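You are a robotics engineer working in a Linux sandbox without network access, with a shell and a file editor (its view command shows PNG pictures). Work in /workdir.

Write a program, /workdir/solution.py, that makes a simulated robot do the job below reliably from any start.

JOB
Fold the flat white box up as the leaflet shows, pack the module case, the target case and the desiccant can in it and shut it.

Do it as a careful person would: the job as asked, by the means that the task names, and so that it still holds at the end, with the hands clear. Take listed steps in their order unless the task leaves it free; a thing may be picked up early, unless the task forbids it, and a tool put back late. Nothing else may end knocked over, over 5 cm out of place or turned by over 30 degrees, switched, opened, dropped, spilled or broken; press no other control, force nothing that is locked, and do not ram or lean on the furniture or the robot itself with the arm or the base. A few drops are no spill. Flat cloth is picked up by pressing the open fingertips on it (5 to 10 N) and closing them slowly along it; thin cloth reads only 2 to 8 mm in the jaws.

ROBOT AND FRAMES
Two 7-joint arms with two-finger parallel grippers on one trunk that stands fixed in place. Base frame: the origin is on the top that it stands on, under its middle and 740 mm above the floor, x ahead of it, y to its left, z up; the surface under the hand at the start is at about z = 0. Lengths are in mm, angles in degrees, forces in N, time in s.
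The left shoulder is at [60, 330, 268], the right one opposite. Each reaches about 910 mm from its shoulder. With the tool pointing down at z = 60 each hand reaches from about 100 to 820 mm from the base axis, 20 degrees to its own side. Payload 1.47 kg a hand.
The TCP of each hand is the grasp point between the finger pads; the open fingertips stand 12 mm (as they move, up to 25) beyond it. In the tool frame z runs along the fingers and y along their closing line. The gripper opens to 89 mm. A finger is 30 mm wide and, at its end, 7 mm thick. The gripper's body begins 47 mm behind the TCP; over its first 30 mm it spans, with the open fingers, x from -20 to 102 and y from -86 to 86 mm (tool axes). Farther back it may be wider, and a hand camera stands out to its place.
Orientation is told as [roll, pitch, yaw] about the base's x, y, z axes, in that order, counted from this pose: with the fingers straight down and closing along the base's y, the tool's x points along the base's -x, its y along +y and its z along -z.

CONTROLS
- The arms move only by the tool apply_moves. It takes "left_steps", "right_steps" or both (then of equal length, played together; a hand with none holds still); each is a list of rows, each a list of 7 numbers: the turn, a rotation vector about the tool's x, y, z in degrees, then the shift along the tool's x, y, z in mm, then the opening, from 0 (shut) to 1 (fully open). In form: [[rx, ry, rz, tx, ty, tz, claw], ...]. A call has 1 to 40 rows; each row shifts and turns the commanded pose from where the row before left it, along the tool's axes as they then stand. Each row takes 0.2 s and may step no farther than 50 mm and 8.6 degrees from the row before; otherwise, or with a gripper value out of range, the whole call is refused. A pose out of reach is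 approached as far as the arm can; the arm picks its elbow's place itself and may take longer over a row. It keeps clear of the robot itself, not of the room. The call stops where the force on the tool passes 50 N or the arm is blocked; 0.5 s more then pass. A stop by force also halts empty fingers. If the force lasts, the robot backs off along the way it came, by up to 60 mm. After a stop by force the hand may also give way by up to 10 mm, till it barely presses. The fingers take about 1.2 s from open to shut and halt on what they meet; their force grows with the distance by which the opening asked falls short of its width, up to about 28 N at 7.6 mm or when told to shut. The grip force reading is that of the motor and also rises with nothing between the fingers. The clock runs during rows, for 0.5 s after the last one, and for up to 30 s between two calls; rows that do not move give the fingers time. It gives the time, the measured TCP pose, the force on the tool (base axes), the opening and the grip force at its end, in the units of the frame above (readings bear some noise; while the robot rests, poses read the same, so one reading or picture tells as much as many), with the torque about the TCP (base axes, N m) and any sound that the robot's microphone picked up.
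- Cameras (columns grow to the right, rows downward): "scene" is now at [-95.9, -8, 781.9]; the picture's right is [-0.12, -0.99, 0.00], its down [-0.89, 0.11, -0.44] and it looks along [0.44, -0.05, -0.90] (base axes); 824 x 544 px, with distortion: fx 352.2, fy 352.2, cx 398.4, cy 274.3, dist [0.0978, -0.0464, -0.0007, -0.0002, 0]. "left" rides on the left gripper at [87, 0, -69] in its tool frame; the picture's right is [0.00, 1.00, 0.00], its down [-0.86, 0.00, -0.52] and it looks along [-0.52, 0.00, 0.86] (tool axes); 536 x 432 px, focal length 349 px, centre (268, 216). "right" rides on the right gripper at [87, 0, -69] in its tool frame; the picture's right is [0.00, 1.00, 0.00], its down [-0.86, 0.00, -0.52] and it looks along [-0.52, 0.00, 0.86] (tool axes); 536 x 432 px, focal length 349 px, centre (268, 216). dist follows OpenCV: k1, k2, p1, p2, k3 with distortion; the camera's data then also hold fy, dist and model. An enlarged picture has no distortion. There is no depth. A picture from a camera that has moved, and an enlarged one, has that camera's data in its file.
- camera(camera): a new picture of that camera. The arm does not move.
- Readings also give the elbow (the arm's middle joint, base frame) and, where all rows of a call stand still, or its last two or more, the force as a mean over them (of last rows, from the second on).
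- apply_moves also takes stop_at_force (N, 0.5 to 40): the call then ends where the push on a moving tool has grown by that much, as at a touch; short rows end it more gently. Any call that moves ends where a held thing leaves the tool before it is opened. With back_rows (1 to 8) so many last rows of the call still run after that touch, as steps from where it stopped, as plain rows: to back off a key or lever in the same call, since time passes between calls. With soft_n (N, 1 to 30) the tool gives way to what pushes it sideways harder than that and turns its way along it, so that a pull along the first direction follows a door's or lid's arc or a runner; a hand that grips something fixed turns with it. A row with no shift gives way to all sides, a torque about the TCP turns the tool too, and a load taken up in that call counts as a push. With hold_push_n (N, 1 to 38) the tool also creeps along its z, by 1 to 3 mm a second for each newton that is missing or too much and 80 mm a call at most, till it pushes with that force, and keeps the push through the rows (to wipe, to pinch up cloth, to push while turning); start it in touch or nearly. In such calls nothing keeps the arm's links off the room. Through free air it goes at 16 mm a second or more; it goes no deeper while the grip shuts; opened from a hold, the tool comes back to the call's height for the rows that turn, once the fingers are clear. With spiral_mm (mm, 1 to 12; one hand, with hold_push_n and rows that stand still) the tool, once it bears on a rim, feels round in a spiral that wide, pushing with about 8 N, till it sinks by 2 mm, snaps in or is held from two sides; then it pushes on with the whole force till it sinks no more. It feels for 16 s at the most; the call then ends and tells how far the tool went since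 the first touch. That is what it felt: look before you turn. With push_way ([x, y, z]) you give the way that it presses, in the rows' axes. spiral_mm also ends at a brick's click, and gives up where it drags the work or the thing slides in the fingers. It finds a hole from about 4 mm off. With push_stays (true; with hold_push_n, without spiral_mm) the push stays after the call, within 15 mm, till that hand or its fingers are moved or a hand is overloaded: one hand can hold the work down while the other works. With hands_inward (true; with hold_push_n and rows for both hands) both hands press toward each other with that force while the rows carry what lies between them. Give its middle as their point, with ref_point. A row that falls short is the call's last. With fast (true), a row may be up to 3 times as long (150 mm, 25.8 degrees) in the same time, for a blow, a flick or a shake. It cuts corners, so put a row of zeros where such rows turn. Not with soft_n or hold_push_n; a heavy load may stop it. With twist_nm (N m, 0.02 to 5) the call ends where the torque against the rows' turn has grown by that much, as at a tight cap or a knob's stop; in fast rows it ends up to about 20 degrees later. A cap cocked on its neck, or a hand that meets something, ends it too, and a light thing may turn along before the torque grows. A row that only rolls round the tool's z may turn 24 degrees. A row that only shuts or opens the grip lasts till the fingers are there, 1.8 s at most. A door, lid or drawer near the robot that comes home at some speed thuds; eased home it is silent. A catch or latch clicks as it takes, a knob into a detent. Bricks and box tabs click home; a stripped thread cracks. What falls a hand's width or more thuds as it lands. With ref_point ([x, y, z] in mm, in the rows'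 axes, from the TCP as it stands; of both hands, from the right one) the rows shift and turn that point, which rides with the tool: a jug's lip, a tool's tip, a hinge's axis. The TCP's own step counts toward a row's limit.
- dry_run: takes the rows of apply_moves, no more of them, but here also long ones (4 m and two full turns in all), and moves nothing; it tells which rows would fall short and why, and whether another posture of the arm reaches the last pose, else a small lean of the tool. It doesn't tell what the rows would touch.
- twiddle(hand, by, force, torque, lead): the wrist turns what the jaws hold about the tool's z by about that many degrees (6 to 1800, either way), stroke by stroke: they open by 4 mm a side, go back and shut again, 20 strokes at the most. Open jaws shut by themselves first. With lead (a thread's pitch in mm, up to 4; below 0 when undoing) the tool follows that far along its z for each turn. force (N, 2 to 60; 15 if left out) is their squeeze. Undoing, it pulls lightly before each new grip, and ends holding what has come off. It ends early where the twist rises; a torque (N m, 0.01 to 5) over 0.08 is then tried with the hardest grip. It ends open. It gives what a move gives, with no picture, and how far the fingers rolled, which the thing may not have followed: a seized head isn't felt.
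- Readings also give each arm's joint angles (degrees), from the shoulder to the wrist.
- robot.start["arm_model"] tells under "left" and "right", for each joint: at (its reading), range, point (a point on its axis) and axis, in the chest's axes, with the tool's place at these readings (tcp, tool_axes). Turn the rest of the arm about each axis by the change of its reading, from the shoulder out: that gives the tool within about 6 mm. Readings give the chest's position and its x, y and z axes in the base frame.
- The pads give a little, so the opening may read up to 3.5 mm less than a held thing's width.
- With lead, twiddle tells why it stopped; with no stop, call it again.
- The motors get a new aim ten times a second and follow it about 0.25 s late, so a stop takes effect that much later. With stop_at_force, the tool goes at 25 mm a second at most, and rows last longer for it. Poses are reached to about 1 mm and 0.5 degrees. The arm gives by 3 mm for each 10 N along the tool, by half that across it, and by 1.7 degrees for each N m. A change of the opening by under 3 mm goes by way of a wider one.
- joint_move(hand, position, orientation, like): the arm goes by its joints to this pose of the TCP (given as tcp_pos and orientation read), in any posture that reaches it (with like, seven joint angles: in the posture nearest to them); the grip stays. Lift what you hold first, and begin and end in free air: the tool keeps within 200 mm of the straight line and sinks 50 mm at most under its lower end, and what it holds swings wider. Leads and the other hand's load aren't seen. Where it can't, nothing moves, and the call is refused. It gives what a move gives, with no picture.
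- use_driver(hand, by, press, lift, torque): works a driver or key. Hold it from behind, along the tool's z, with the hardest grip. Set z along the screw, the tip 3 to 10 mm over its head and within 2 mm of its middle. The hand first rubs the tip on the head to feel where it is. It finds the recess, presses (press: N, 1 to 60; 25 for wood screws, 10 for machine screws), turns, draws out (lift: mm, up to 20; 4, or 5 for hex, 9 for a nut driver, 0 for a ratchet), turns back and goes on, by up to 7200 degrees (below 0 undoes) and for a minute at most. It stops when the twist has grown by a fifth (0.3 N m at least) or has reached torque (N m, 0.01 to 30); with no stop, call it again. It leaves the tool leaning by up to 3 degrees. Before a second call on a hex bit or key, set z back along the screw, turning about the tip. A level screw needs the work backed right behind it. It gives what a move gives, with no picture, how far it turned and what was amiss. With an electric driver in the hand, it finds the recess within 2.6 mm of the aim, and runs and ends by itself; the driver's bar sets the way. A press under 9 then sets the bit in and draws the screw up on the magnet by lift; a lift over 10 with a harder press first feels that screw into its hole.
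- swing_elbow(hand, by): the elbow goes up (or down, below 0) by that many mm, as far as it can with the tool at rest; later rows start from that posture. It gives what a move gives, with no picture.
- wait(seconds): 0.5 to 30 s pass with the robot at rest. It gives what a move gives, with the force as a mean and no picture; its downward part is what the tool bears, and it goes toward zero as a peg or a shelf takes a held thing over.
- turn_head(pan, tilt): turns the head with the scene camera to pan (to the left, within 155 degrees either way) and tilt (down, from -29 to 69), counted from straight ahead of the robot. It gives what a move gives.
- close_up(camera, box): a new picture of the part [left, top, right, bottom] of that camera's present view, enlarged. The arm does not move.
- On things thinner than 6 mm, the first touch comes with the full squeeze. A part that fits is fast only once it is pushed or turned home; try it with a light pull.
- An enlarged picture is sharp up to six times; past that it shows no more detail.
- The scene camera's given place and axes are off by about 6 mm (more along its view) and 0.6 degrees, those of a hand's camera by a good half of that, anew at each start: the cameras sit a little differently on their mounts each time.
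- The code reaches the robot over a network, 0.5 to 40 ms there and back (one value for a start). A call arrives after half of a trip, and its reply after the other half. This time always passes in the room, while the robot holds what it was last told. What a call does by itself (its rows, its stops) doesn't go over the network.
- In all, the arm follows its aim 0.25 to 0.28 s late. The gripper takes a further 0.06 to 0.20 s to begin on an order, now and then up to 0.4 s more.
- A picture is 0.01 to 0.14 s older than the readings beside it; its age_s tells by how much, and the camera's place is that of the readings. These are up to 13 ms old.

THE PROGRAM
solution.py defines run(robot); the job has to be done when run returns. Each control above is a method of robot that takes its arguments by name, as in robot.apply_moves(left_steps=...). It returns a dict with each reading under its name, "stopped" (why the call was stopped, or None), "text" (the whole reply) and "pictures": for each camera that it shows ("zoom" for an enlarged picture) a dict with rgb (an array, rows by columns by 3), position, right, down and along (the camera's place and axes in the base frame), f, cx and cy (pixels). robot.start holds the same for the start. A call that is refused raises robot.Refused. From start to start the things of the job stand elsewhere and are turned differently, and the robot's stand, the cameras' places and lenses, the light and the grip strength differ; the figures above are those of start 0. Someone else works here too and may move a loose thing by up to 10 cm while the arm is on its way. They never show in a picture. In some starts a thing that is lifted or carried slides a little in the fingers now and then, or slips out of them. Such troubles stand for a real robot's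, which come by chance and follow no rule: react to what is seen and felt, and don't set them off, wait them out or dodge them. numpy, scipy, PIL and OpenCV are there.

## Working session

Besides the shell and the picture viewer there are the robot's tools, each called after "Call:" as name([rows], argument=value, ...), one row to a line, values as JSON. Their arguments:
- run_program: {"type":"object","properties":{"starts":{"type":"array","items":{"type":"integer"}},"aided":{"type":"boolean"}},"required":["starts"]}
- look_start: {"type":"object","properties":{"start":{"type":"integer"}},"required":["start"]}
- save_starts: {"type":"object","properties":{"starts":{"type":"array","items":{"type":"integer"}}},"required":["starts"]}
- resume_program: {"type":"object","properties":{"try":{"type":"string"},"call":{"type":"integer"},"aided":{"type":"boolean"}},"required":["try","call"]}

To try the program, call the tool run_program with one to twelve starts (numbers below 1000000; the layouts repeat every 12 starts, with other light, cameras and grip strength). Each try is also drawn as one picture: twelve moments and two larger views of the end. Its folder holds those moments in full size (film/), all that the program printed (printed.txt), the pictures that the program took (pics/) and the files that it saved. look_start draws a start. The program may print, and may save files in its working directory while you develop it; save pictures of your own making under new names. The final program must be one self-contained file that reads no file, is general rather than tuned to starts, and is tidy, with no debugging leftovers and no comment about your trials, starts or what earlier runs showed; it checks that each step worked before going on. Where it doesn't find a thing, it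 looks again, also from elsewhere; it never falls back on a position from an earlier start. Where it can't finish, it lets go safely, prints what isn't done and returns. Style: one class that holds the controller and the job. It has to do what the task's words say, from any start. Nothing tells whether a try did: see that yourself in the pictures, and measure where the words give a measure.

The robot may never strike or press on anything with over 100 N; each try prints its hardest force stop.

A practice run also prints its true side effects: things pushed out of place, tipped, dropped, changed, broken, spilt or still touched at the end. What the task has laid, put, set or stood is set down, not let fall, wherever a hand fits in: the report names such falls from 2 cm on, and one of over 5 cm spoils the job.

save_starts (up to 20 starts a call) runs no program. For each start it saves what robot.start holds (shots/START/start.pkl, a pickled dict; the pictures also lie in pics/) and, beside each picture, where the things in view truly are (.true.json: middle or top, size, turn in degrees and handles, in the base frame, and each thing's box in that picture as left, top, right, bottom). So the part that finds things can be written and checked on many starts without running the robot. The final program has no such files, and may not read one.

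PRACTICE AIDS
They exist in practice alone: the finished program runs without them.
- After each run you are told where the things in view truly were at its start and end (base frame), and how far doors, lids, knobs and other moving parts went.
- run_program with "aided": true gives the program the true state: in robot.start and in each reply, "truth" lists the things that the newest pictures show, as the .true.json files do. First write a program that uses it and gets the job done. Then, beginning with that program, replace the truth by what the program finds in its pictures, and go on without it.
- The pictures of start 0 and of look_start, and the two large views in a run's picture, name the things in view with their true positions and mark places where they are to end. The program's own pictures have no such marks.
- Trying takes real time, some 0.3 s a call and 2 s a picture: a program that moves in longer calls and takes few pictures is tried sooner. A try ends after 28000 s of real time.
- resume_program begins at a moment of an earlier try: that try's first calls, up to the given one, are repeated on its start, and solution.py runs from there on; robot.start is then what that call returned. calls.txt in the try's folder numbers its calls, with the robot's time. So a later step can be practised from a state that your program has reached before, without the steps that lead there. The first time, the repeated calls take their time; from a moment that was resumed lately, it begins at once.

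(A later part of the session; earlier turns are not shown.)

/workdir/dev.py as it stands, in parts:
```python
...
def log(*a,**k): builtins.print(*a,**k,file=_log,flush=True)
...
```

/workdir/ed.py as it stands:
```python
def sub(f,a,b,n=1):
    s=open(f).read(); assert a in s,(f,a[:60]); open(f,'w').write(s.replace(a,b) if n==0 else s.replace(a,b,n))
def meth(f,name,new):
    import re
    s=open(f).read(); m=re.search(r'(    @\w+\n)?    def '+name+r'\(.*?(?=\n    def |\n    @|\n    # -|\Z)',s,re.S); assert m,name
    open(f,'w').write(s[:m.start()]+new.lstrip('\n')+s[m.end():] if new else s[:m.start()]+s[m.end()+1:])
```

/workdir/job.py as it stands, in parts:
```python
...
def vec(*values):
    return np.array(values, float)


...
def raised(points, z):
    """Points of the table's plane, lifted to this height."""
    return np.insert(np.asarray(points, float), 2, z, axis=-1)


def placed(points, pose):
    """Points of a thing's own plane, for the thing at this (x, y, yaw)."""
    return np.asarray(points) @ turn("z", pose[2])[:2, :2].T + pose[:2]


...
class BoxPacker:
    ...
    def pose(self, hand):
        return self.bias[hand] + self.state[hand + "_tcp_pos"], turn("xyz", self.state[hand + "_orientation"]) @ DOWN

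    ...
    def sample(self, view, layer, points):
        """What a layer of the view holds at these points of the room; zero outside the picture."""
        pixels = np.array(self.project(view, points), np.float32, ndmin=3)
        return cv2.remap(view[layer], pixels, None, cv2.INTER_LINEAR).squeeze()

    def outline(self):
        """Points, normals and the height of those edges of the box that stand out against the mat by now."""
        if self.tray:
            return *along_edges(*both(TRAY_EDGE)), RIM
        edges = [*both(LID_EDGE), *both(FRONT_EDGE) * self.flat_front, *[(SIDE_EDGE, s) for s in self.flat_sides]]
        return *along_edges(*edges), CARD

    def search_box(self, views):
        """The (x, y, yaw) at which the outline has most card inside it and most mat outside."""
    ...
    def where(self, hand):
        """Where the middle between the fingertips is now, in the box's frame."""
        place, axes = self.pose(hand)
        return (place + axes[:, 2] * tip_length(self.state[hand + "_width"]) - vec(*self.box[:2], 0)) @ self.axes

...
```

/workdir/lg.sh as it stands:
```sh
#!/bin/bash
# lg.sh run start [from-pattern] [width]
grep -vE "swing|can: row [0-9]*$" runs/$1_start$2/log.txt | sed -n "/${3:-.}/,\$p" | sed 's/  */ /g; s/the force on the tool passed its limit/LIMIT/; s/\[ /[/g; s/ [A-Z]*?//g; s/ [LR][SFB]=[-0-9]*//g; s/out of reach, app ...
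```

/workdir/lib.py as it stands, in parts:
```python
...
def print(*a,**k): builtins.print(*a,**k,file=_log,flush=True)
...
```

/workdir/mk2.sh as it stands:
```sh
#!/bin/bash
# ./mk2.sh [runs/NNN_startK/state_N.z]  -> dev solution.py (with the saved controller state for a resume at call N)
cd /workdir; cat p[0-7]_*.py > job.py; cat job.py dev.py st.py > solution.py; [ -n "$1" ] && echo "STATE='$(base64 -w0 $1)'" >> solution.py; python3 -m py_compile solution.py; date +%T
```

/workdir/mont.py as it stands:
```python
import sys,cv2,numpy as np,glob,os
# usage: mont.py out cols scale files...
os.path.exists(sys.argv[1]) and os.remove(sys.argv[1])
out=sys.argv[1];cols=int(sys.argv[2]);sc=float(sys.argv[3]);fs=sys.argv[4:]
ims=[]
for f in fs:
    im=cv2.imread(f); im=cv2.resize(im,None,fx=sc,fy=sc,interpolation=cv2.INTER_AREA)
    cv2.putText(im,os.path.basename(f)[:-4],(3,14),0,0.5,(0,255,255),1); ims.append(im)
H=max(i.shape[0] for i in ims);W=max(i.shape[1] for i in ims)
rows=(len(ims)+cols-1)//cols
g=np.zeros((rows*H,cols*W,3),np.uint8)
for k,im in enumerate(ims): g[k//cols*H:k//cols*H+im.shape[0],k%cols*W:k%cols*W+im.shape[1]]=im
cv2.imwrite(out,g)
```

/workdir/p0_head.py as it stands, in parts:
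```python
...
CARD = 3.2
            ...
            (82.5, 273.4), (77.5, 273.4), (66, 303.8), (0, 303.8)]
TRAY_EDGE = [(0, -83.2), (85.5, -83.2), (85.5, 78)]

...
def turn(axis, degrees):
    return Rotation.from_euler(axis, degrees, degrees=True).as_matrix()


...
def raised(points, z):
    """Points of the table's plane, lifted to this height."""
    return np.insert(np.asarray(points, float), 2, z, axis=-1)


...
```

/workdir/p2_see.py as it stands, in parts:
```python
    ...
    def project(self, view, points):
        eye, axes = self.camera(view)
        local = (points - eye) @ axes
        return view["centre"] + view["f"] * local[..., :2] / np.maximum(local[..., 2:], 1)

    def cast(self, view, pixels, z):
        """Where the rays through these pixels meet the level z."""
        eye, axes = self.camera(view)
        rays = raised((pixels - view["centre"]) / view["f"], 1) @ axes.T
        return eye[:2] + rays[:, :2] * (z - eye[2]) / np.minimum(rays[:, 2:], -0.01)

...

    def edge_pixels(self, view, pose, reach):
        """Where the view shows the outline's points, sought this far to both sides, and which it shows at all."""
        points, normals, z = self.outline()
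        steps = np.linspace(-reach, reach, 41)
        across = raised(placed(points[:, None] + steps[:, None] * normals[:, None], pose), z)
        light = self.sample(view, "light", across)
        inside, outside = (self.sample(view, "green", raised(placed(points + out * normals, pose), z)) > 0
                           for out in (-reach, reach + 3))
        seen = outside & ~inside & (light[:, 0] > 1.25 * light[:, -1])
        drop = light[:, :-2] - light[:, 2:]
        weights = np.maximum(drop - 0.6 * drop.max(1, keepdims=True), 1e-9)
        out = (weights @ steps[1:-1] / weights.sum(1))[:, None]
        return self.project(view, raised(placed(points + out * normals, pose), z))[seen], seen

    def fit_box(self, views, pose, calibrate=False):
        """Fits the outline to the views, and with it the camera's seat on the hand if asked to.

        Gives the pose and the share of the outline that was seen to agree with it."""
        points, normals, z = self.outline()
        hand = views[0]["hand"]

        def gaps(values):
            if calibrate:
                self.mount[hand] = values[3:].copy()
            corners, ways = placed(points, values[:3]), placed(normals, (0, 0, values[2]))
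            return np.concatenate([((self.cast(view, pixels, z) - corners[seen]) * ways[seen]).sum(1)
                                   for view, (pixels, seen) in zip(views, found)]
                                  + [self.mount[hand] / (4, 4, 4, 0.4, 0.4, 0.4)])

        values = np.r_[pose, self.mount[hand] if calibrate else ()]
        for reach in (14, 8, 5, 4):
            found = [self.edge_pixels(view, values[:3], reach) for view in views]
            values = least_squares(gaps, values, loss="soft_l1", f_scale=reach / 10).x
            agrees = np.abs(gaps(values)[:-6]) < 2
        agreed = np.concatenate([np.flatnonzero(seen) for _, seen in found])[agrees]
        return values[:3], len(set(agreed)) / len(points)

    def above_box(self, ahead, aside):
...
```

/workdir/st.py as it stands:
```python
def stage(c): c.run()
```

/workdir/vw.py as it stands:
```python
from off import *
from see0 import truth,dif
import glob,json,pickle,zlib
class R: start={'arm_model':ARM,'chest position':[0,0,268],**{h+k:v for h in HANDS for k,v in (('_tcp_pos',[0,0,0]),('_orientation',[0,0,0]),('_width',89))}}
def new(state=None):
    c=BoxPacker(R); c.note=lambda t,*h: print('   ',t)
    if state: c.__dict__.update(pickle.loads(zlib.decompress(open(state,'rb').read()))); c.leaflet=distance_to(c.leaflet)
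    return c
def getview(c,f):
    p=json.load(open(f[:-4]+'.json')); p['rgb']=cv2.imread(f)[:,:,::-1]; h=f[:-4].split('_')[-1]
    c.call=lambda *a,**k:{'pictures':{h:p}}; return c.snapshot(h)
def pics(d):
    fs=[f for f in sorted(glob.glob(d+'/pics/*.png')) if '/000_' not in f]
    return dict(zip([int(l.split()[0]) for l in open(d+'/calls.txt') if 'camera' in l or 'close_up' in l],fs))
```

```bash
cd /workdir && cat off.py; cat > t.py <<'E'
from vw import *
P=pics('runs/054_start25'); print({k:v[-14:] for k,v in P.items() if k>400})
P=pics('runs/054_start26'); print({k:v[-14:] for k,v in P.items() if k>430})
E
python3 t.py
```

```text
import re,numpy as np
exec(open('job.py').read())
np.set_printoptions(precision=1,suppress=True,linewidth=170)
ARM=eval(re.search(r'^ARM=(.*)$',open('dev.py').read(),re.M)[1])
c=BoxPacker.__new__(BoxPacker); c.models=ARM; c.chest=vec(0,0,268)
def elbow(h,w):
    j=c.posture(h,w[0],w[1]); return c.chain(h,j)[2][3],j
{401: '/449_right.png', 414: '/463_right.png', 418: 's/467_left.png', 419: '/468_right.png', 432: '/482_right.png', 438: '/488_right.png', 442: '/492_right.png', 445: '/495_right.png', 448: '/498_right.png', 453: '/503_right.png', 465: '/516_right.png', 473: '/524_right.png', 479: '/530_right.png', 482: '/533_right.png', 486: '/537_right.png', 490: '/541_right.png', 502: '/554_right.png', 510: '/562_right.png', 515: '/567_right.png', 518: '/570_right.png', 521: '/573_right.png', 525: '/578_right.png'}
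{440: '/490_right.png', 444: 's/494_left.png', 445: '/495_right.png', 458: '/508_right.png', 464: '/515_right.png', 468: '/519_right.png', 472: 's/523_left.png', 473: '/524_right.png', 479: 's/530_left.png', 480: '/531_right.png', 547: '/602_right.png', 551: 's/606_left.png', 552: '/607_right.png', 562: '/617_right.png', 568: '/623_right.png', 572: '/628_right.png', 575: '/631_right.png', 578: '/634_right.png', 583: '/639_right.png', 594: '/650_right.png', 602: '/658_right.png', 608: '/664_right.png', 611: '/668_right.png', 615: '/672_right.png', 619: '/676_right.png'}
```

```bash
cd /workdir && python3 mont.py m.png 3 0.8 runs/054_start25/pics/{463,482,492}_right.png runs/054_start26/pics/{508,602,617}_right.png
```

```text
(no output)
```

View /workdir/m.png

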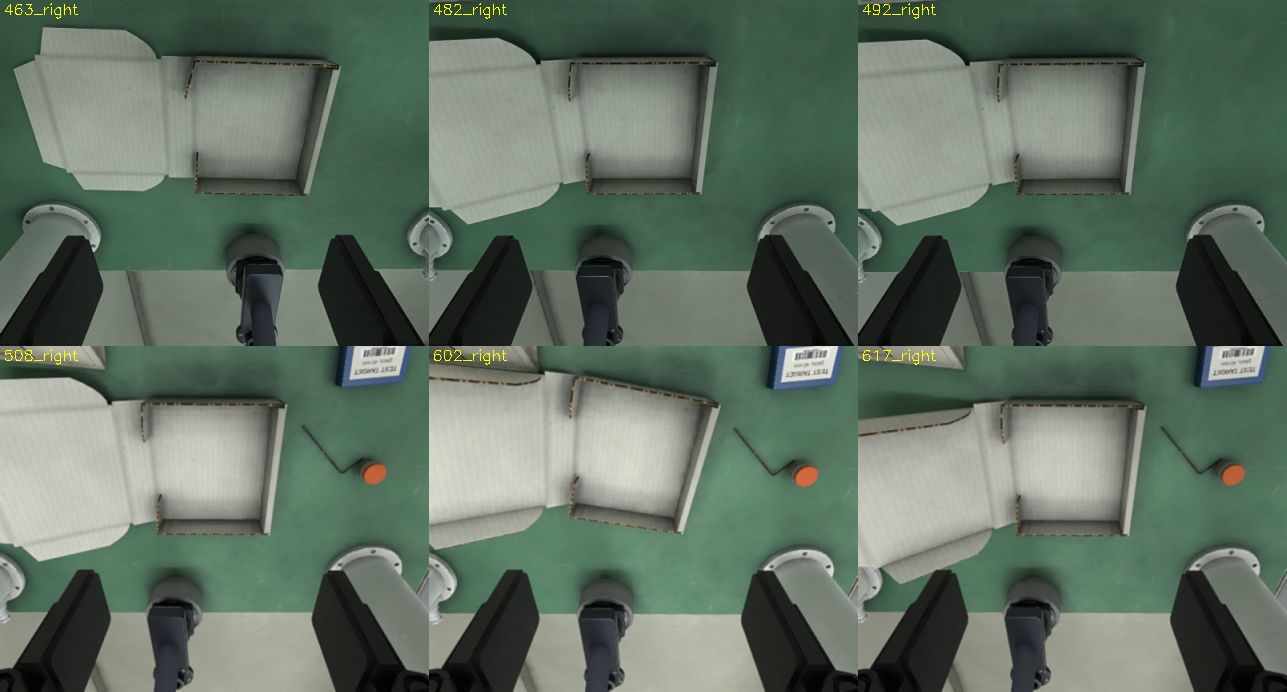

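```bash
cd /workdir && cat > t.py <<'E'
from vw import *
import re
def cases(run,starts):
    for s in starts:
        d=f'runs/{run}_start{s}'; P=pics(d)
        st=sorted(glob.glob(d+'/state_*.z'),key=lambda f:int(f.split('_')[-1][:-2]))[-1]
        for l in open(d+'/log.txt'):
            m=re.match(r'\[(\d+) \d+s\] located.*WT=8\d.*\[(-?\d+), (-?\d+), \d+\] (-?[\d.]+)',l)
            if m: yield s,st,P[int(m[1])],vec(*map(float,m.groups()[1:]))
if __name__=='__main__':
  prof=[]
  for s,st,f,tr in cases('054',(25,26,27,29,31,35)):
    c=new(st); v=getview(c,f); c.tray=True
    p=c.search_box([v])
    pts,nrm,z=c.outline()
    steps=np.linspace(-8,8,65)
    across=raised(placed(pts[:,None]+steps[:,None]*nrm[:,None],tr+(.5,.5*np.sign(tr[1]),0)),z)
    g=c.sample(v,'green',across)
    out=np.array([steps[np.flatnonzero(x<=0)[-1]] if (x<=0).any() else np.nan for x in g])
    grp=[(nrm[:,1]<-.5),(nrm[:,0]>.5),(nrm[:,0]<-.5)]
    print(s,f[-13:-10],v['eye'][:2],p-tr,[np.nanmedian(out[k]) for k in grp],np.array([np.nanstd(out[k]) for k in grp]))
E
python3 t.py
```

```text
25 463 [393.6  70.8] [ 2. -3. -2.] [np.float64(2.25), np.float64(7.5), np.float64(1.5)] [0.14 0.93 0.67]
25 482 [398.2 -68.6] [ 2. -5.  0.] [np.float64(1.25), np.float64(7.75), np.float64(2.125)] [0.36 0.76 0.72]
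25 492 [397.3 -68.4] [ 2. -5.  4.] [np.float64(1.25), np.float64(8.0), np.float64(1.75)] [0.34 0.66 0.67]
25 498 [398.7 -68.9] [ 6. -1.  0.] [np.float64(1.0), np.float64(8.0), np.float64(1.75)] [0.32 0.71 0.77]
25 516 [396.2 -69.1] [ 2. -5.  4.] [np.float64(1.25), np.float64(8.0), np.float64(1.75)] [0.35 0.72 0.68]
25 530 [397.5 -69.9] [ 2. -1.  0.] [np.float64(1.0), np.float64(8.0), np.float64(1.75)] [0.35 0.87 0.71]
25 537 [401.8 -69. ] [ 2. -5.  4.] [np.float64(1.25), np.float64(8.0), np.float64(1.75)] [0.36 0.54 0.69]
25 554 [399.  -68.7] [ 6. -1.  0.] [np.float64(1.25), np.float64(8.0), np.float64(1.25)] [0.35 0.77 0.73]
25 567 [397.1 -69.3] [ 2. -5.  0.] [np.float64(1.375), np.float64(8.0), np.float64(2.0)] [0.34 0.78 0.74]
25 573 [399.3 -70. ] [ 6. -1.  0.] [np.float64(1.0), np.float64(7.75), np.float64(2.0)] [0.33 0.55 0.78]
26 490 [383.4  75.2] [ 0. -5. -4.] [np.float64(2.25), np.float64(6.125), np.float64(4.25)] [0.34 1.56 0.56]
26 508 [396.9 -68.7] [-2. -1.  0.] [np.float64(0.5), np.float64(8.0), np.float64(4.125)] [0.26 1.67 0.67]
26 519 [400.9 -67.6] [-2. -1.  0.] [np.float64(0.75), np.float64(8.0), np.float64(4.25)] [0.29 1.54 0.63]
26 602 [398.4 -67.5] [-3. -4. -2.] [np.float64(0.75), np.float64(4.75), np.float64(3.875)] [0.21 0.68 0.69]
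26 617 [396.7 -68.3] [ 0. -3.  0.] [np.float64(0.0), np.float64(6.5), np.float64(3.5)] [0.19 1.21 0.6 ]
26 628 [396.8 -71.5] [ 0. -3.  0.] [np.float64(0.25), np.float64(8.0), np.float64(3.625)] [0.18 1.31 0.6 ]
26 634 [397.  -73.5] [ 4. -3.  0.] [np.float64(0.25), np.float64(8.0), np.float64(3.75)] [0.18 1.36 0.57]
26 650 [395.8 -72.1] [ 0. -3.  0.] [np.float64(0.25), np.float64(8.0), np.float64(4.0)] [0.22 1.47 0.64]
26 664 [396.2 -72.1] [ 0. -3.  0.] [np.float64(0.25), np.float64(6.25), np.float64(3.875)] [0.19 1.33 0.61]
26 672 [396.4 -72. ] [ 4. -3.  0.] [np.float64(0.25), np.float64(8.0), np.float64(3.75)] [0.2  1.41 0.6 ]
27 396 [389.4  77. ] [ 0. -1.  0.] [np.float64(0.5), np.float64(8.0), np.float64(3.125)] [0.23 1.43 0.68]
27 415 [398.  -68.2] [ 0. -1.  0.] [np.float64(-0.5), np.float64(8.0), np.float64(3.5)] [0.24 1.1  0.76]
27 425 [396.6 -66.4] [ 4. -1.  0.] [np.float64(-0.5), np.float64(8.0), np.float64(3.5)] [0.23 1.16 0.65]
27 431 [401.6 -68.1] [ 0. -1.  0.] [np.float64(-0.25), np.float64(8.0), np.float64(3.5)] [0.23 1.02 0.67]
27 449 [397.8 -66.6] [ 0. -1.  0.] [np.float64(-0.5), np.float64(8.0), np.float64(3.25)] [0.17 1.18 0.72]
27 462 [397.6 -66.4] [ 0. -1.  0.] [np.float64(-0.5), np.float64(8.0), np.float64(3.75)] [0.21 1.27 0.72]
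27 469 [397.3 -66.4] [ 0. -1.  0.] [np.float64(-0.25), np.float64(8.0), np.float64(3.5)] [0.23 1.19 0.66]
27 485 [398.2 -68.3] [ 4. -1.  0.] [np.float64(-0.5), np.float64(8.0), np.float64(3.5)] [0.25 1.2  0.68]
27 500 [397.9 -67.4] [ 4. -1.  0.] [np.float64(-0.25), np.float64(6.75), np.float64(3.25)] [0.21 1.01 0.66]
27 507 [401.1 -67.1] [ 0. -1.  0.] [np.float64(-0.25), np.float64(8.0), np.float64(3.25)] [0.22 1.05 0.68]
29 411 [394.2  72.8] [ 0. -5. -3.] [np.float64(2.75), np.float64(8.0), np.float64(3.25)] [0.21 1.   0.63]
29 430 [397.3 -70. ] [ 1. -2.  0.] [np.float64(1.5), np.float64(8.0), np.float64(3.75)] [0.25 0.95 0.76]
29 441 [401.2 -72.1] [-3. -2.  0.] [np.float64(1.5), np.float64(8.0), np.float64(4.25)] [0.24 0.87 0.71]
29 447 [398.2 -73. ] [-3. -2.  0.] [np.float64(1.5), np.float64(8.0), np.float64(4.0)] [0.28 0.88 0.66]
29 464 [396.8 -72.5] [-3. -2.  0.] [np.float64(1.25), np.float64(8.0), np.float64(4.0)] [0.26 0.9  0.67]
29 478 [393.8 -72.7] [-3. -2.  0.] [np.float64(1.5), np.float64(8.0), np.float64(4.125)] [0.28 1.07 0.65]
29 484 [401.9 -72.5] [ 1. -2.  0.] [np.float64(1.5), np.float64(8.0), np.float64(4.125)] [0.25 0.87 0.69]
29 501 [397.1 -72.9] [ 1. -2.  0.] [np.float64(1.25), np.float64(8.0), np.float64(3.75)] [0.24 0.9  0.65]
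29 514 [401.9 -72.8] [ 1. -2.  0.] [np.float64(1.25), np.float64(8.0), np.float64(4.0)] [0.27 0.85 0.67]
29 521 [398.1 -72.2] [ 1. -2.  0.] [np.float64(1.5), np.float64(8.0), np.float64(4.0)] [0.27 0.92 0.75]
31 622 [387.6  75.5] [-1. -4.  0.] [np.float64(2.25), np.float64(8.0), np.float64(2.75)] [0.12 0.95 0.71]
31 641 [396.8 -70.1] [-1. -4.  0.] [np.float64(0.5), np.float64(8.0), np.float64(3.5)] [0.2  1.13 0.6 ]
31 651 [397.7 -71.9] [-1. -4.  0.] [np.float64(0.25), np.float64(8.0), np.float64(3.0)] [0.18 0.95 0.63]
31 658 [398.7 -69. ] [-1. -4.  0.] [np.float64(0.5), np.float64(8.0), np.float64(3.125)] [0.19 0.91 0.71]
31 675 [398.2 -73.5] [-1. -4.  0.] [np.float64(0.5), np.float64(8.0), np.float64(3.25)] [0.2  0.96 0.67]
31 688 [398.1 -72.9] [-1. -4.  0.] [np.float64(0.5), np.float64(8.0), np.float64(3.25)] [0.22 0.96 0.63]
31 694 [397.5 -72.6] [-1. -4.  0.] [np.float64(0.25), np.float64(8.0), np.float64(3.125)] [0.2  0.88 0.75]
31 711 [397.8 -68.7] [-1. -4.  0.] [np.float64(0.5), np.float64(8.0), np.float64(3.125)] [0.18 0.97 0.71]
31 724 [397.8 -72.1] [-1. -4.  0.] [np.float64(0.25), np.float64(8.0), np.float64(3.125)] [0.19 1.02 0.71]
31 730 [397.3 -73. ] [-1. -4.  0.] [np.float64(0.25), np.float64(8.0), np.float64(3.25)] [0.2  0.98 0.66]
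35 386 [383.4  66.2] [ 0. -1.  0.] [np.float64(0.75), np.float64(8.0), np.float64(4.5)] [0.23 1.35 0.56]
35 405 [392.7 -78. ] [ 0. -3.  0.] [np.float64(0.0), np.float64(8.0), np.float64(4.625)] [0.12 1.09 0.62]
35 415 [392.8 -79.1] [ 0. -3.  0.] [np.float64(0.25), np.float64(8.0), np.float64(4.5)] [0.14 1.03 0.66]
35 422 [392.6 -81. ] [ 0. -3.  0.] [np.float64(0.25), np.float64(8.0), np.float64(4.375)] [0.12 1.09 0.6 ]
35 438 [392.7 -80.2] [ 0. -3.  0.] [np.float64(0.0), np.float64(8.0), np.float64(4.625)] [0.12 1.02 0.58]
35 452 [393.3 -81.2] [ 4. -3.  0.] [np.float64(0.25), np.float64(8.0), np.float64(4.75)] [0.1  0.95 0.58]
35 458 [397.7 -80.7] [ 4. -3.  0.] [np.float64(0.0), np.float64(8.0), np.float64(4.5)] [0.12 0.93 0.59]
35 475 [394.  -80.3] [ 0. -3.  0.] [np.float64(0.25), np.float64(8.0), np.float64(4.5)] [0.1  0.96 0.58]
35 488 [392.1 -80.4] [ 0. -3.  0.] [np.float64(0.25), np.float64(8.0), np.float64(4.75)] [0.14 1.09 0.58]
35 494 [393.3 -81. ] [ 4. -3.  0.] [np.float64(0.0), np.float64(8.0), np.float64(4.75)] [0.12 0.99 0.58]
```

```bash
cd /workdir && cat > e.py <<'E'
from ed import *
sub('p0_head.py','TRAY_EDGE = [(0, -83.2), (85.5, -83.2), (85.5, 78)]','TRAY_EDGE = [(0, -84), (88.8, -84), (88.8, 78)]')
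sub('p0_head.py','''    return np.insert(np.asarray(points, float), 2, z, axis=-1)''','''    return np.concatenate([points, np.broadcast_to(z, points.shape[:-1])[..., None]], axis=-1)''')
sub('p2_see.py','''(z - eye[2]) / np.minimum(rays[:, 2:], -0.01)''','''((z - eye[2]) / np.minimum(rays[:, 2], -0.01))[:, None]''')
meth('p2_see.py','edge_pixels','''
    def edge_pixels(self, view, pose, reach):
        """Which of the outline's points the view shows within this reach, at which pixels, and how high they lie.

        Of a wall that faces the camera it is the foot that stands out against the mat."""
        points, normals, z = self.outline()
        eye = (view["eye"][:2] - pose[:2]) @ turn("z", pose[2])[:2, :2]
        z = np.where(((eye - points) * normals).sum(1) > 0, CARD, z)
        steps = np.linspace(-reach, reach, 41)
        across = raised(placed(points[:, None] + steps[:, None] * normals[:, None], pose), z[:, None])
        card = 2 - np.tanh(8 * self.sample(view, "green", across)) if self.tray else self.sample(view, "light", across)
        inside, outside = (self.sample(view, "green", raised(placed(points + out * normals, pose), z)) > 0
                           for out in (-reach, reach + 3))
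        seen = outside & ~inside & (card[:, 0] > 1.25 * card[:, -1])
        drop = card[:, :-2] - card[:, 2:]
        weights = np.maximum(drop - 0.6 * drop.max(1, keepdims=True), 1e-9)
        out = (weights @ steps[1:-1] / weights.sum(1))[:, None]
        return seen, self.project(view, raised(placed(points + out * normals, pose), z))[seen], z[seen]
''')
meth('p2_see.py','fit_box','''
    def fit_box(self, views, pose, calibrate=False):
        """Fits the outline to the views, and with it the camera's seat on the hand if asked to.

        Gives the pose and the share of the outline that was seen to agree with it."""
        points, normals, _ = self.outline()
        hand = views[0]["hand"]

        def gaps(values):
            if calibrate:
                self.mount[hand] = values[3:].copy()
            corners, ways = placed(points, values[:3]), placed(normals, (0, 0, values[2]))
            return np.concatenate([((self.cast(view, pixels, z) - corners[seen]) * ways[seen]).sum(1)
                                   for view, (seen, pixels, z) in zip(views, found)]
                                  + [(values[:3] - pose) / 100, self.mount[hand] / (4, 4, 4, 0.4, 0.4, 0.4)])

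        values = np.r_[pose, self.mount[hand] if calibrate else ()]
        for reach in (14, 8, 5, 4):
            found = [self.edge_pixels(view, values[:3], reach) for view in views]
            values = least_squares(gaps, values, loss="soft_l1", f_scale=reach / 10).x
        seen = np.concatenate([np.flatnonzero(each[0]) for each in found])
        return values[:3], len(set(seen[np.abs(gaps(values)[:len(seen)]) < 2])) / len(points)
''')
E
python3 e.py; ./mk2.sh; cp t.py tc.py; cat > t.py <<'E'
from tc import *
for s,st,f,tr in cases('054',(25,26,27,29,31,35)):
    c=new(st); v=getview(c,f); c.tray=True
    p,sh=c.fit_box([v],c.search_box([v]))
    print(s,f[-13:-10],p-tr,round(sh,2),end='; ')
E
python3 t.py
```

```text
20:29:51
25 463 [ 25.79 182.37 162.94] 0.18; 25 482 [ 2.42 -1.21  0.29] 0.85; 25 492 [ 2.59 -1.13  0.43] 0.87; 25 498 [ 2.62 -0.88  0.36] 0.86; 25 516 [ 2.51 -1.08  0.36] 0.85; 25 530 [ 2.68 -0.95  0.36] 0.9; 25 537 [ 2.7  -1.13  0.37] 0.88; 25 554 [ 2.94 -1.02  0.34] 0.8; 25 567 [ 2.39 -1.29  0.3 ] 0.83; 25 573 [ 2.65 -0.84  0.38] 0.78; 26 490 [-0.83 -0.92 -0.54] 0.99; 26 508 [ 0.24 -0.41 -0.17] 0.9; 26 519 [-0.02 -0.54 -0.31] 0.97; 26 602 [-0.99 -0.16  0.13] 0.98; 26 617 [0.44 0.22 0.08] 0.9; 26 628 [ 0.68 -0.09 -0.01] 0.94; 26 634 [ 0.78 -0.07 -0.01] 0.96; 26 650 [ 0.12 -0.05 -0.12] 0.96; 26 664 [-0.05  0.02  0.07] 0.89; 26 672 [ 0.76 -0.04 -0.05] 0.96; 27 396 [ 0.98  0.77 -0.3 ] 0.97; 27 415 [0.67 0.6  0.18] 0.94; 27 425 [0.59 0.68 0.24] 0.94; 27 431 [1.18 0.34 0.19] 0.97; 27 449 [0.27 0.79 0.08] 0.98; 27 462 [0.32 0.79 0.16] 0.97; 27 469 [0.88 0.44 0.15] 0.96; 27 485 [1.08 0.55 0.18] 0.88; 27 500 [0.1  0.46 0.08] 1.0; 27 507 [0.66 0.47 0.21] 0.96; 29 411 [ 1.27 -1.67 -0.29] 0.96; 29 430 [ 0.97 -1.24  0.18] 0.76; 29 441 [ 0.47 -1.4   0.21] 0.88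; 29 447 [ 0.54 -1.19  0.26] 0.94; 29 464 [ 0.77 -1.13  0.19] 0.91; 29 478 [ 0.44 -1.36  0.28] 0.94; 29 484 [ 0.71 -1.27  0.22] 0.78; 29 501 [ 0.6  -1.08  0.18] 0.92; 29 514 [ 0.89 -1.18  0.21] 0.86; 29 521 [ 0.64 -1.22  0.25] 0.91; 31 622 [ 1.62 -0.95 -0.18] 0.89; 31 641 [ 0.73 -0.42  0.17] 0.97; 31 651 [ 1.74 -0.08  0.15] 0.96; 31 658 [ 1.17 -0.33  0.16] 0.94; 31 675 [ 1.19 -0.22  0.19] 0.95; 31 688 [ 1.29 -0.35  0.1 ] 0.83; 31 694 [ 1.3  -0.14  0.14] 0.95; 31 711 [ 1.27 -0.21  0.11] 0.86; 31 724 [ 1.04 -0.19  0.23] 0.94; 31 730 [ 1.49 -0.17  0.03] 0.97; 35 386 [ 0.2   0.36 -0.35] 0.72; 35 405 [0.22 0.05 0.01] 0.73; 35 415 [ 0.18 -0.11  0.06] 0.75; 35 422 [ 0.07 -0.09  0.03] 0.88; 35 438 [-0.05  0.12 -0.  ] 0.81; 35 452 [ 0.32 -0.09 -0.03] 0.7; 35 458 [0.24 0.13 0.01] 0.8; 35 475 [ 0.21 -0.06  0.08] 0.78; 35 488 [-0.07  0.01 -0.01] 0.76; 35 494 [ 0.04  0.1  -0.01] 0.79; 
```

```bash
cd /workdir && ./lg.sh 054 24 "crease_roll" 170; echo; ./lg.sh 054 31 . 150 | sed -n 1,90p
```

```text
[291 462s] STEP crease_roll () | [233, 13, 2] -1.0 0
[296 468s] pin l at[20.6 26. 3.2] F[-0.8 2.6 26.3] w0.0 | [233, 13, 1] -1.0 0
[301 476s] edge r at[20.9 -165.1 2.7] F[0.1 0.2 -0.1] w0.0 | [234, 13, 1] -1.0 0
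[301 476s] TROUBLE the finger did not get down beside the panel l at[20.7 26. 3.2] F[-1.7 2.7 26.5] w0.0 r at[20.9 -165.1 2.7] F[0.1 0.2 -0.1] w0.0 | [234, 13, 1] -1.0 0
[314 492s] located [234.6 12.6 -0.9] 0.88 | [234, 13, 2] -1.0 0
[329 510s] pin l at[20.4 23.9 2.7] F[-0.6 0.7 26.7] w0.0 | [234, 13, 1] -1.0 0
[337 520s] edge r at[20.5 -165.1 2.8] F[-1. -0.4 3. ] w0.1 | [234, 13, 1] -1.0 0
[337 520s] TROUBLE the finger did not get down beside the panel l at[20.4 23.8 2.7] F[-0.7 1.1 26. ] w0.0 r at[20.5 -165.1 2.8] F[-1. -0.4 3. ] w0.1 | [234, 13, 1] -1.0 0
[350 536s] located [234.4 12.5 -0.9] 0.89 | [234, 13, 2] -1.0 0
[365 555s] pin l at[21.7 25.5 2.8] F[-2.8 2. 26.7] w0.0 | [234, 13, 1] -1.0 0
[373 564s] edge r at[20.4 -166. 3. ] F[-0.4 0.3 0.5] w0.2 | [234, 12, 1] -1.0 0
[373 564s] TROUBLE the finger did not get down beside the panel l at[21.9 25.4 2.8] F[-2. 1.8 27. ] w0.0 r at[20.4 -166. 3. ] F[-0.4 0.3 0.5] w0.2 | [234, 12, 1] -1.0 0
END 381

[0 0s] STEP survey () | [215, 29, 2] 167.0 0
[53 60s] calibrated right [215. 27.9 167.4] 1.00 [3. 1.9 0.9 0.1 0.1 0.1] | [215, 29, 2] 167.0 0
[53 60s] STEP clear_space () | [215, 29, 2] 167.0 0
[53 60s] work [244. 16. 0.] | [215, 29, 2] 167.0 0
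[53 60s] STEP fold_sides () | [215, 29, 2] 167.0 0
[53 60s] stance 30 side -1 lifter right [90. 90. 0. 0. 84.6 37.7] | [215, 29, 2] 167.0 0
[70 86s] pin l at[62.9 0.6 2.3] F[1.8 -4.2 22. ] w0.2 | [215, 29, 2] 167.0 0
 <79> stopped in row 11 (left hand): LIMIT at 56 N 
[83 106s] pin l at[62.3 1.9 2.5] F[-1.1 -2.2 15. ] w0.2 | [214, 29, 2] 168.0 0
[84 107s] edge r at[-130.2 -0.2 -0.1] F[-3.4 0.7 0.1] w0.1 | [214, 29, 2] 168.0 0
[85 109s] squeeze -4.0 2.1 3.0 r at[-129.9 -0.2 1.1] F[-3. -0.3 -0.2] w0.1 | [214, 29, 2] 168.0 0
[86 110s] squeeze -12.0 8.9 13.2 r at[-128.7 0.1 2.6] F[-13.2 0.2 0.3] w0.1 | [213, 29, 2] 168.0 0
 <87> stopped in row 4 (left hand): LIMIT at 50 N 
[90 115s] pin l at[63.2 3.3 2.4] F[0.5 -4.3 21.4] w0.2 | [208, 29, 2] 168.0 0
[91 116s] squeeze -15.9 1.6 0.2 r at[-117.4 0.5 3. ] F[-0.2 0.7 1. ] w0.1 | [208, 29, 2] 168.0 0
[92 117s] squeeze -23.9 1.6 -0.4 r at[-109.5 -0.1 3.2] F[0.4 -0.1 0.2] w0.1 | [208, 29, 2] 168.0 0
[93 121s] lifted r at[-93.3 0.2 23.5] F[0.1 0.6 0.1] w0.1 | [208, 29, 2] 168.0 0
[94 122s] rest | [208, 29, 2] 168.0 0
[97 128s] edge r at[-128.8 1. -0.1] F[-1.6 0.8 2.3] w0.1 | [208, 29, 2] 168.0 0
[98 129s] squeeze -4.0 0.5 -0.1 r at[-128.3 1.1 2.1] F[0.1 0.5 -1.2] w0.1 | [208, 29, 2] 168.0 0
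[99 130s] squeeze -12.0 0.7 0.9 r at[-120.5 0.3 2.7] F[-0.9 -1.4 2.1] w0.1 | [208, 29, 2] 168.0 0
[100 132s] squeeze -20.0 1.2 1.2 r at[-113. 0.3 2.9] F[-1.2 -0.5 2.6] w0.1 | [208, 29, 2] 168.0 0
[101 133s] squeeze -28.0 0.5 2.1 r at[-104.3 0.7 2.7] F[-2.1 0.1 2.3] w0.1 | [208, 29, 2] 168.0 0
[102 136s] lifted r at[-91.6 1.2 22.6] F[0.5 -0.1 0.1] w0.1 | [208, 29, 2] 168.0 0
[103 138s] rest | [208, 29, 2] 168.0 0
[106 143s] edge r at[-127.1 -0.2 -0.3] F[-0.3 -0.6 -0.4] w0.1 | [208, 29, 2] 168.0 0
[107 144s] squeeze -4.0 -0.8 -1.2 r at[-127. 0. 2.] F[1.2 0.1 -0.5] w0.1 | [208, 29, 2] 168.0 0
[108 145s] squeeze -10.0 -0.6 -0.1 r at[-121.2 -0.9 2.7] F[0.1 -0.6 3.5] w0.1 | [208, 29, 2] 168.0 0
[109 147s] squeeze -15.7 -0.4 1.1 r at[-115.7 -0.4 2.7] F[-1.1 0.7 2.7] w0.1 | [208, 29, 2] 168.0 0
[110 148s] squeeze -21.2 -0.1 1.0 r at[-110.5 -0.1 2.9] F[-1. -0. 2.2] w0.1 | [208, 29, 2] 168.0 0
[111 151s] lifted r at[-96.5 -0.3 23. ] F[-0.8 -0.9 -0.3] w0.1 | [208, 29, 2] 168.0 0
[112 153s] rest | [208, 29, 2] 168.0 0
[112 153s] TROUBLE a panel would not come up l at[63.1 3.8 2.5] F[0.7 -4.2 20.6] w0.2 r at[-140. -0.6 31.4] F[-0.6 0.7 0.2] w0.1 | [208, 29, 2] 168.0 
[127 173s] located [208.3 27.9 167.8] 0.93 | [208, 29, 2] 168.0 0
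[127 173s] stance 30 side -1 lifter right [90. 90. 0. 0. 90.6 34.4] | [208, 29, 2] 168.0 0
[142 196s] pin l at[63.9 0.6 2.5] F[1. -1.3 27.3] w0.0 | [208, 29, 2] 168.0 0
[151 209s] edge r at[-131.1 -1.1 -0.1] F[-7. 0.1 1.2] w0.0 | [208, 29, 2] 168.0 0
[152 210s] squeeze -4.0 2.9 7.3 r at[-130.7 -0.8 2. ] F[-7.3 -1. -0.8] w0.0 | [208, 29, 2] 168.0 0
[153 212s] squeeze -8.7 6.6 12.0 r at[-129.8 -0.5 2.9] F[-12. -0.8 0.4] w0.0 | [208, 29, 2] 168.0 0
 <154> stopped in row 4 (left hand): LIMIT at 50 N 
[158 219s] pin l at[66.3 -0.7 2.6] F[0.4 -0.1 19.9] w0.0 | [204, 29, 2] 168.0 0
[159 220s] squeeze -12.5 1.5 0.1 r at[-120.7 0.2 4.4] F[-0.1 0.9 0.1] w0.0 | [204, 29, 2] 168.0 0
[160 222s] squeeze -20.5 1.1 0.6 r at[-112.4 -0.1 4.4] F[-0.6 0.2 0.4] w0.0 | [204, 29, 2] 168.0 0
[161 225s] lifted r at[-97.2 -0.3 25.1] F[-0.8 -0.5 -0.8] w0.0 | [204, 29, 2] 168.0 0
[162 227s] rest | [204, 29, 2] 168.0 0
[165 233s] edge r at[-128.3 0.4 0.1] F[-2. -0.1 3.2] w0.0 | [204, 29, 2] 168.0 0
[166 234s] squeeze -4.0 0.2 0.0 r at[-128. 0.4 2. ] F[-0. 0.5 -0.9] w0.0 | [204, 29, 2] 168.0 0
[167 236s] squeeze -9.2 0.1 0.4 r at[-122.7 0.2 2.8] F[-0.4 0.6 3. ] w0.0 | [204, 29, 2] 168.0 0
[168 238s] squeeze -14.3 0.3 1.6 r at[-117.7 0.3 2.9] F[-1.6 0.1 2.8] w0.0 | [204, 29, 2] 168.0 0
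[169 239s] squeeze -19.2 0.4 1.3 r at[-113.1 0.1 2.8] F[-1.3 0.5 2.2] w0.0 | [204, 29, 2] 168.0 0
[170 243s] lifted r at[-98.6 0.8 23. ] F[0.9 -0.2 0.8] w0.0 | [204, 29, 2] 168.0 0
[171 244s] rest | [204, 29, 2] 168.0 0
[174 250s] edge r at[-128.3 -0.1 0. ] F[-2. 2. 3.6] w0.0 | [204, 29, 2] 168.0 0
[175 251s] squeeze -4.0 -1.1 -0.3 r at[-126.7 -1.1 2. ] F[0.3 1.1 0.1] w0.0 | [204, 29, 2] 168.0 0
[176 253s] squeeze -9.8 -0.3 -0.2 r at[-121.8 -0.7 2.7] F[0.2 0. 1.6] w0.0 | [204, 29, 2] 168.0 0
[177 254s] squeeze -15.5 -0.5 0.9 r at[-115.7 -0.8 2.8] F[-0.9 -0.1 3.2] w0.0 | [204, 29, 2] 168.0 0
[178 256s] squeeze -21.0 -0.3 1.7 r at[-110.6 -0.7 2.8] F[-1.7 -0.3 2.5] w0.0 | [204, 29, 2] 168.0 0
[179 260s] lifted r at[-96.9 -0.9 22.7] F[0.5 0.1 0. ] w0.0 | [204, 29, 2] 168.0 0
[180 261s] rest | [204, 29, 2] 168.0 0
[180 261s] TROUBLE a panel would not come up l at[66.1 0.1 2.5] F[1.7 -1.7 21.6] w0.0 r at[-139.6 -0.6 30.3] F[-0.6 0.4 -0.1] w0.0 | [204, 29, 2] 168.
[195 282s] located [204.3 27.7 167.6] 0.93 | [204, 29, 2] 168.0 0
[195 282s] stance 30 side -1 lifter right [90. 90. 0. 0. 94.6 33.2] | [204, 29, 2] 168.0 0
[210 304s] pin l at[64.2 0. 2.4] F[0.6 -1.4 25.6] w0.0 | [204, 29, 2] 168.0 0
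[219 319s] edge r at[-130.7 0.6 0. ] F[-6.9 0.4 1.7] w0.0 | [204, 29, 2] 168.0 0
[220 320s] squeeze -4.0 2.8 7.3 r at[-130.6 0.3 1.4] F[-7.3 0.2 -0.5] w0.0 | [204, 29, 2] 168.0 0
[221 322s] squeeze -8.5 6.5 12.9 r at[-129.8 0.5 2.5] F[-12.9 -0.2 -0.5] w0.0 | [204, 29, 2] 168.0 0
[222 323s] squeeze -11.6 9.1 15.9 r at[-129.3 0.4 3.3] F[-15.9 1.6 -0.4] w0.0 | [204, 29, 2] 168.0 0
[223 324s] squeeze -13.4 10.5 18.1 r at[-129. 0.6 4. ] F[-18.1 1.9 0.1] w0.0 | [204, 29, 2] 168.0 0
[224 327s] lifted r at[-118.3 0.5 26.1] F[-14.7 4.1 6. ] w0.0 | [204, 29, 1] 168.0 0
[225 330s] on r at[-86.7 -0.1 38.8] F[-2.4 4.6 12.2] w0.0 | [204, 29, 1] 168.0 0
[226 332s] rest | [204, 29, 2] 168.0 0
[228 339s] bent r at[-75.9 -0.1 17.8] F[-5.2 1.8 4.1] w0.0 | [204, 29, 1] 168.0 0
[230 352s] after r at[-113.9 -0. 22.7] F[-0.5 -0.6 -0.1] w0.0 | [204, 29, 2] 168.0 0
[244 371s] located [203.7 27.8 167.8] 0.99 | [204, 29, 2] 168.0 0
[251 381s] pinched the side r at[-88. 39.9 13.5] F[-0.6 -0.7 -0.1] w2.8 | [203, 29, 2] 168.0 0
[253 387s] carried r at[123.4 135.7 29.9] F[0.2 0.9 -1.3] w2.8 | [276, 220, 11] 135.0 4
[254 391s] carried r at[-4.1 135.6 31.4] F[0.9 0.1 -0.6] w2.8 | [220, 179, 12] 96.0 4
[255 395s] carried r at[-81.5 63.4 30.8] F[0.1 -0.3 -0.7] w2.8 | [221, 46, 12] 58.0 4
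[256 399s] carried r at[-89.1 39.7 30. ] F[-0.5 0.8 -0.1] w2.8 | [237, -41, 12] 19.0 4
[263 406s] located [236.6 -40.8 19. ] 0.80 | [237, -40, 2] 19.0 0
[271 416s] pinched the side r at[-89.4 39.8 13. ] F[1.1 0.1 -0.2] w3.0 | [236, -41, 2] 19.0 0
[273 421s] carried r at[-90. 41.3 29.7] F[0.4 0.3 -0.4] w3.0 | [243, 18, 12] 0.0 4
[281 429s] located [244.4 14. -0.3] 0.99 | [244, 15, 2] 0.0 0
[301 451s] calibrated left [243.9 13.9 -0.2] 1.00 [1.3 -3.3 -6.2 0.4 -0.2 -0.1] | [244, 15, 2] 0.0 0
[301 451s] stance 29 side 1 lifter left [90. 270. 0. -58. 57. 63.6] | [244, 15, 2] 0.0 0
[321 476s] pin r at[-64. -58.4 2.5] F[-2.4 -3.1 28.2] w0.0 | [244, 15, 2] 0.0 0
[331 489s] edge l at[132. -57.3 -0.1] F[6.3 0.7 1.5] w0.1 | [244, 15, 2] 0.0 0
[332 490s] squeeze -4.0 4.1 7.1 l at[131.9 -57.1 1.9] F[7.1 -1. -1.2] w0.1 | [244, 15, 2] 0.0 0
[333 492s] squeeze -10.8 9.8 13.8 l at[130.8 -56.6 3.7] F[13.8 -1.1 -0.4] w0.1 | [244, 15, 2] 0.0 0
[334 493s] squeeze -14.5 12.3 17.1 l at[129.6 -56.2 4.9] F[17.1 -0.2 -0.8] w0.1 | [244, 16, 2] 0.0 0
```

```bash
cd /workdir && for s in 25 26 31 27; do echo == $s; grep -vE "can: row [0-9]*$" runs/054_start$s/log.txt | sed -n '/STEP fold_ears (1/,/STEP fold_ears (-1/p' | sed 's/  */ /g; s/the force on the tool passed its limit/LIMIT/; s/\[ /[/g; s/ [A-Z]*?//g' | cut -c1-175 | head -12; done; grep -h "edge r at\[ *-\?[0-9.]* *-1[67]" runs/054_start*/log.txt | cut -c1-80
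```

```text
== 25
[212 311s] STEP fold_ears (1,) | LS=80 RS=79 [248, 18, 2] 0.0 0
[221 320s] pin r at[6.8 -22.2 3.2] F[-1. -0.6 15.1] w0.0 | LS=80 RS=79 [248, 18, 2] 0.0 0
 <226> swing left 15 [127.8 110.4 76.1] [44.9, -28.2, 31.7, 166.6, 19.3, 49.1, 103.1] by 23 from J3 49.4 1.1s [0.4 -0.4 0.4]
 <228> stopped in row 20 (left hand): LIMIT at 50 N 
[228 331s] TROUBLE the left hand was held up: stopped in row 20 (left hand): the force on the tool passed its l at[-67.9 109.5 14.8] F[-0.5 0.1 0.4] w0.1 r at[11.3 -25.3 5.5] 
 <235> swing left 113 [320.4 331.1 179.4] [5.2, -41.6, -5.4, 160.1, -3.7, 61.0, 68.0]
 <236> swing left 116 [320.6 330.6 179.5] [5.3, -41.4, -5.2, 160.0, -3.7, 61.1, 68.3] by 7 from J3 -5.4 0.8s [0.2 -0.5 0.1]
[241 348s] located [268.5 0.7 -5.7] 0.81 | LS=80 RS=79 LB=11 [269, 2, 2] -6.0 0
 <243> swing left 115 [350.4 366.8 340.8] [-6.4, -35.9, -0.3, 130.2, -0.5, 86.0, 58.5] by 6 from J3 -7.8 1.0s [0. -0.1 -0.7]
[247 354s] located [268.7 0.9 -5.7] 0.93 | LS=80 RS=79 LB=11 [269, 2, 2] -6.0 0
[250 357s] located [268.4 0.7 -5.6] 0.93 | LS=80 RS=79 LB=11 [269, 2, 2] -6.0 0
[258 367s] pinched the side r at[89. 40. 12.8] F[-0.1 1. 0.5] w2.6 | LS=80 RS=80 LB=11 [269, 2, 2] -6.0 0
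== 26
[224 328s] STEP fold_ears (1,) | LS=80 RS=81 [241, 14, 2] 0.0 0
[233 337s] pin r at[15.5 -25.4 3.1] F[-0. -2.4 14.8] w0.2 | LS=80 RS=81 [241, 14, 2] 0.0 0
 <238> swing left 25 [123.1 110.4 76.9] [44.0, -29.4, 33.9, 166.8, 21.4, 49.8, 102.1] by 32 from J3 53.6 1.2s [0.3 0. -0.1]
[240 350s] ear l at[-57.9 59.7 15.8] F[0.4 0.2 0.6] w0.1 | LS=74 RS=81 LB=164 [248, 8, 2] -2.0 0
[246 369s] ear l at[62.1 61. 19.6] F[4.6 6.1 9.8] w0.1 | LS=74 RS=142 RF=-17 LB=95 RB=-16 [237, 1, 1] 4.0 0
[252 382s] refit [-26. -12.6 -1.9] 0.26 | LS=74 RS=85 RF=-8 LB=95 [237, 2, 2] 4.0 0
[252 382s] angle 108 0.13 0.01 | LS=74 RS=85 RF=-8 LB=95 [237, 2, 2] 4.0 0
[252 382s] angle 2 0.01 0.01 | LS=74 RS=85 RF=-8 LB=95 [237, 2, 2] 4.0 0
[256 392s] ear l at[60.9 63.4 18.2] F[3.8 7.8 9.3] w0.0 | LS=74 RS=144 RF=-22 LB=95 RB=-21 [220, -14, 1] 14.0 0
[262 405s] refit [-224.5 24.5 -43.5] 0.05 | LS=74 RS=86 RF=-10 LB=95 [221, -14, 2] 14.0 0
[262 405s] TROUBLE the box has shifted l at[50.6 95. 178.6] F[-0.3 0.1 0.4] w88.8 r at[39.8 -14.3 3.2] F[-4.2 -5.1 15.7] w0.2 | LS=74 RS=86 RF=-10 LB=95 [221, -14, 2] 14.0 0
 <266> swing left 141 [320.2 330.5 236.9] [6.9, -44.0, -5.4, 151.8, -4.1, 72.2, 68.9]
== 31
[356 541s] STEP fold_ears (1,) | LS=80 RS=80 [243, 16, 2] 0.0 0
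[365 550s] pin r at[12.5 -25.3 3. ] F[-1.1 -3.6 17. ] w0.1 | LS=80 RS=80 [243, 16, 2] 0.0 0
 <368> swing left 7 [314.8 206. 138.7] [6.7, -29.8, 21.3, 158.1, 9.9, 53.6, 75.8]
[371 561s] ear l at[-57.4 60.6 17.1] F[0. 0.9 1. ] w0.0 | LS=72 RS=80 LB=165 [253, 8, 2] -2.0 0
[377 580s] ear l at[59.5 61.9 16.6] F[2. 3. 2.8] w0.0 | LS=72 RS=131 LB=97 [228, -10, 2] 6.0 0
[383 593s] refit [92.4 0.5 -24.5] 0.00 | LS=72 RS=80 LB=96 [228, -9, 2] 6.0 0
[383 593s] TROUBLE the box has shifted l at[49.5 94. 177.4] F[-0.2 1.1 -0.2] w88.5 r at[11.9 -27.4 3.2] F[-3.5 -5.8 16.2] w0.1 | LS=72 RS=80 LB=96 [228, -9, 2] 6.0 0
 <387> swing left 96 [319.8 329.6 234.8] [-5.9, -44.4, 5.1, 152.3, 3.6, 71.9, 61.7]
[395 612s] located [228.2 -9.9 6.3] 1.00 | LS=72 RS=80 LB=96 [228, -9, 2] 6.0 0
[400 617s] located [228. -9.8 6.2] 0.98 | LS=72 RS=80 LB=96 [228, -9, 2] 6.0 0
[403 619s] located [227.9 -9.9 6.3] 0.98 | LS=72 RS=80 LB=96 [228, -9, 2] 6.0 0
[412 630s] pinched the side r at[89. 39.8 12.8] F[0.3 -0. -0.1] w2.6 | LS=72 RS=80 LB=96 [228, -9, 2] 6.0 0
== 27
[209 308s] STEP fold_ears (1,) | LS=80 RS=80 [247, 16, 2] 0.0 0
[218 317s] pin r at[8.1 -23.9 2.9] F[-2.9 -2.9 18.2] w0.3 | LS=80 RS=80 [247, 16, 2] 0.0 0
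 <222> swing left 98 [128.7 111.9 76.2] [24.3, -38.1, 54.4, 165.1, 36.7, 56.4, 88.6]
 <223> swing left 20 [128.7 111.2 76.4] [44.7, -28.1, 31.3, 166.6, 19.3, 49.4, 102.1] by 34 from J3 54.4 1.2s [0. -0.7 0.2]
[225 330s] ear l at[-56.6 61.6 16.2] F[1.1 0.3 0.4] w0.0 | LS=77 RS=80 LB=143 [247, 16, 2] 0.0 0
[231 350s] ear l at[59.2 61.4 16.7] F[0.1 0.6 0. ] w0.0 | LS=77 RS=78 LB=84 RB=144 [247, 16, 2] 0.0 0
[237 365s] refit [0.1 0.6 0.1] 0.58 | LS=77 RS=77 LB=83 RB=84 [247, 16, 2] 0.0 0
[237 365s] angle 84 0.32 0.01 | LS=77 RS=77 LB=83 RB=84 [247, 16, 2] 0.0 0
[237 365s] angle 84 0.46 0.01 | LS=77 RS=77 LB=83 RB=84 [247, 16, 2] 0.0 0
[237 365s] STEP fold_ears (-1,) | LS=77 RS=77 LB=83 RB=84 [247, 16, 2] 0.0 0
[301 476s] edge r at[  20.9 -165.1    2.7] F[ 0.1  0.2 -0.1] w0.0 | LS=77 RS=76 
[337 520s] edge r at[  20.5 -165.1    2.8] F[-1.  -0.4  3. ] w0.1 | LS=77 RS=76 
[373 564s] edge r at[  20.4 -166.     3. ] F[-0.4  0.3  0.5] w0.2 | LS=77 RS=76 
[340 507s] edge r at[   4.3 -168.5    0.1] F[ 1.8 -2.7  1.7] w0.0 | LS=76 RS=77 
[368 574s] edge r at[  11.2 -169.4    0. ] F[  2.7 -10.3   4.4] w0.0 | LS=78 RS=
[278 435s] edge r at[   7.4 -170.2   -0.2] F[  2.9 -12.7   5.2] w0.0 | LS=77 RS=
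[293 447s] edge r at[   2.5 -168.4    0. ] F[ 0.2 -9.   6.3] w0.0 | LS=75 RS=78 
[494 767s] edge r at[   9.7 -169.4   -0.1] F[ 2.9 -7.4  2.8] w0.0 | LS=78 RS=77 
[267 422s] edge r at[  10.5 -169.6   -0.3] F[  3.7 -10.4   4.6] w0.1 | LS=76 RS=
```

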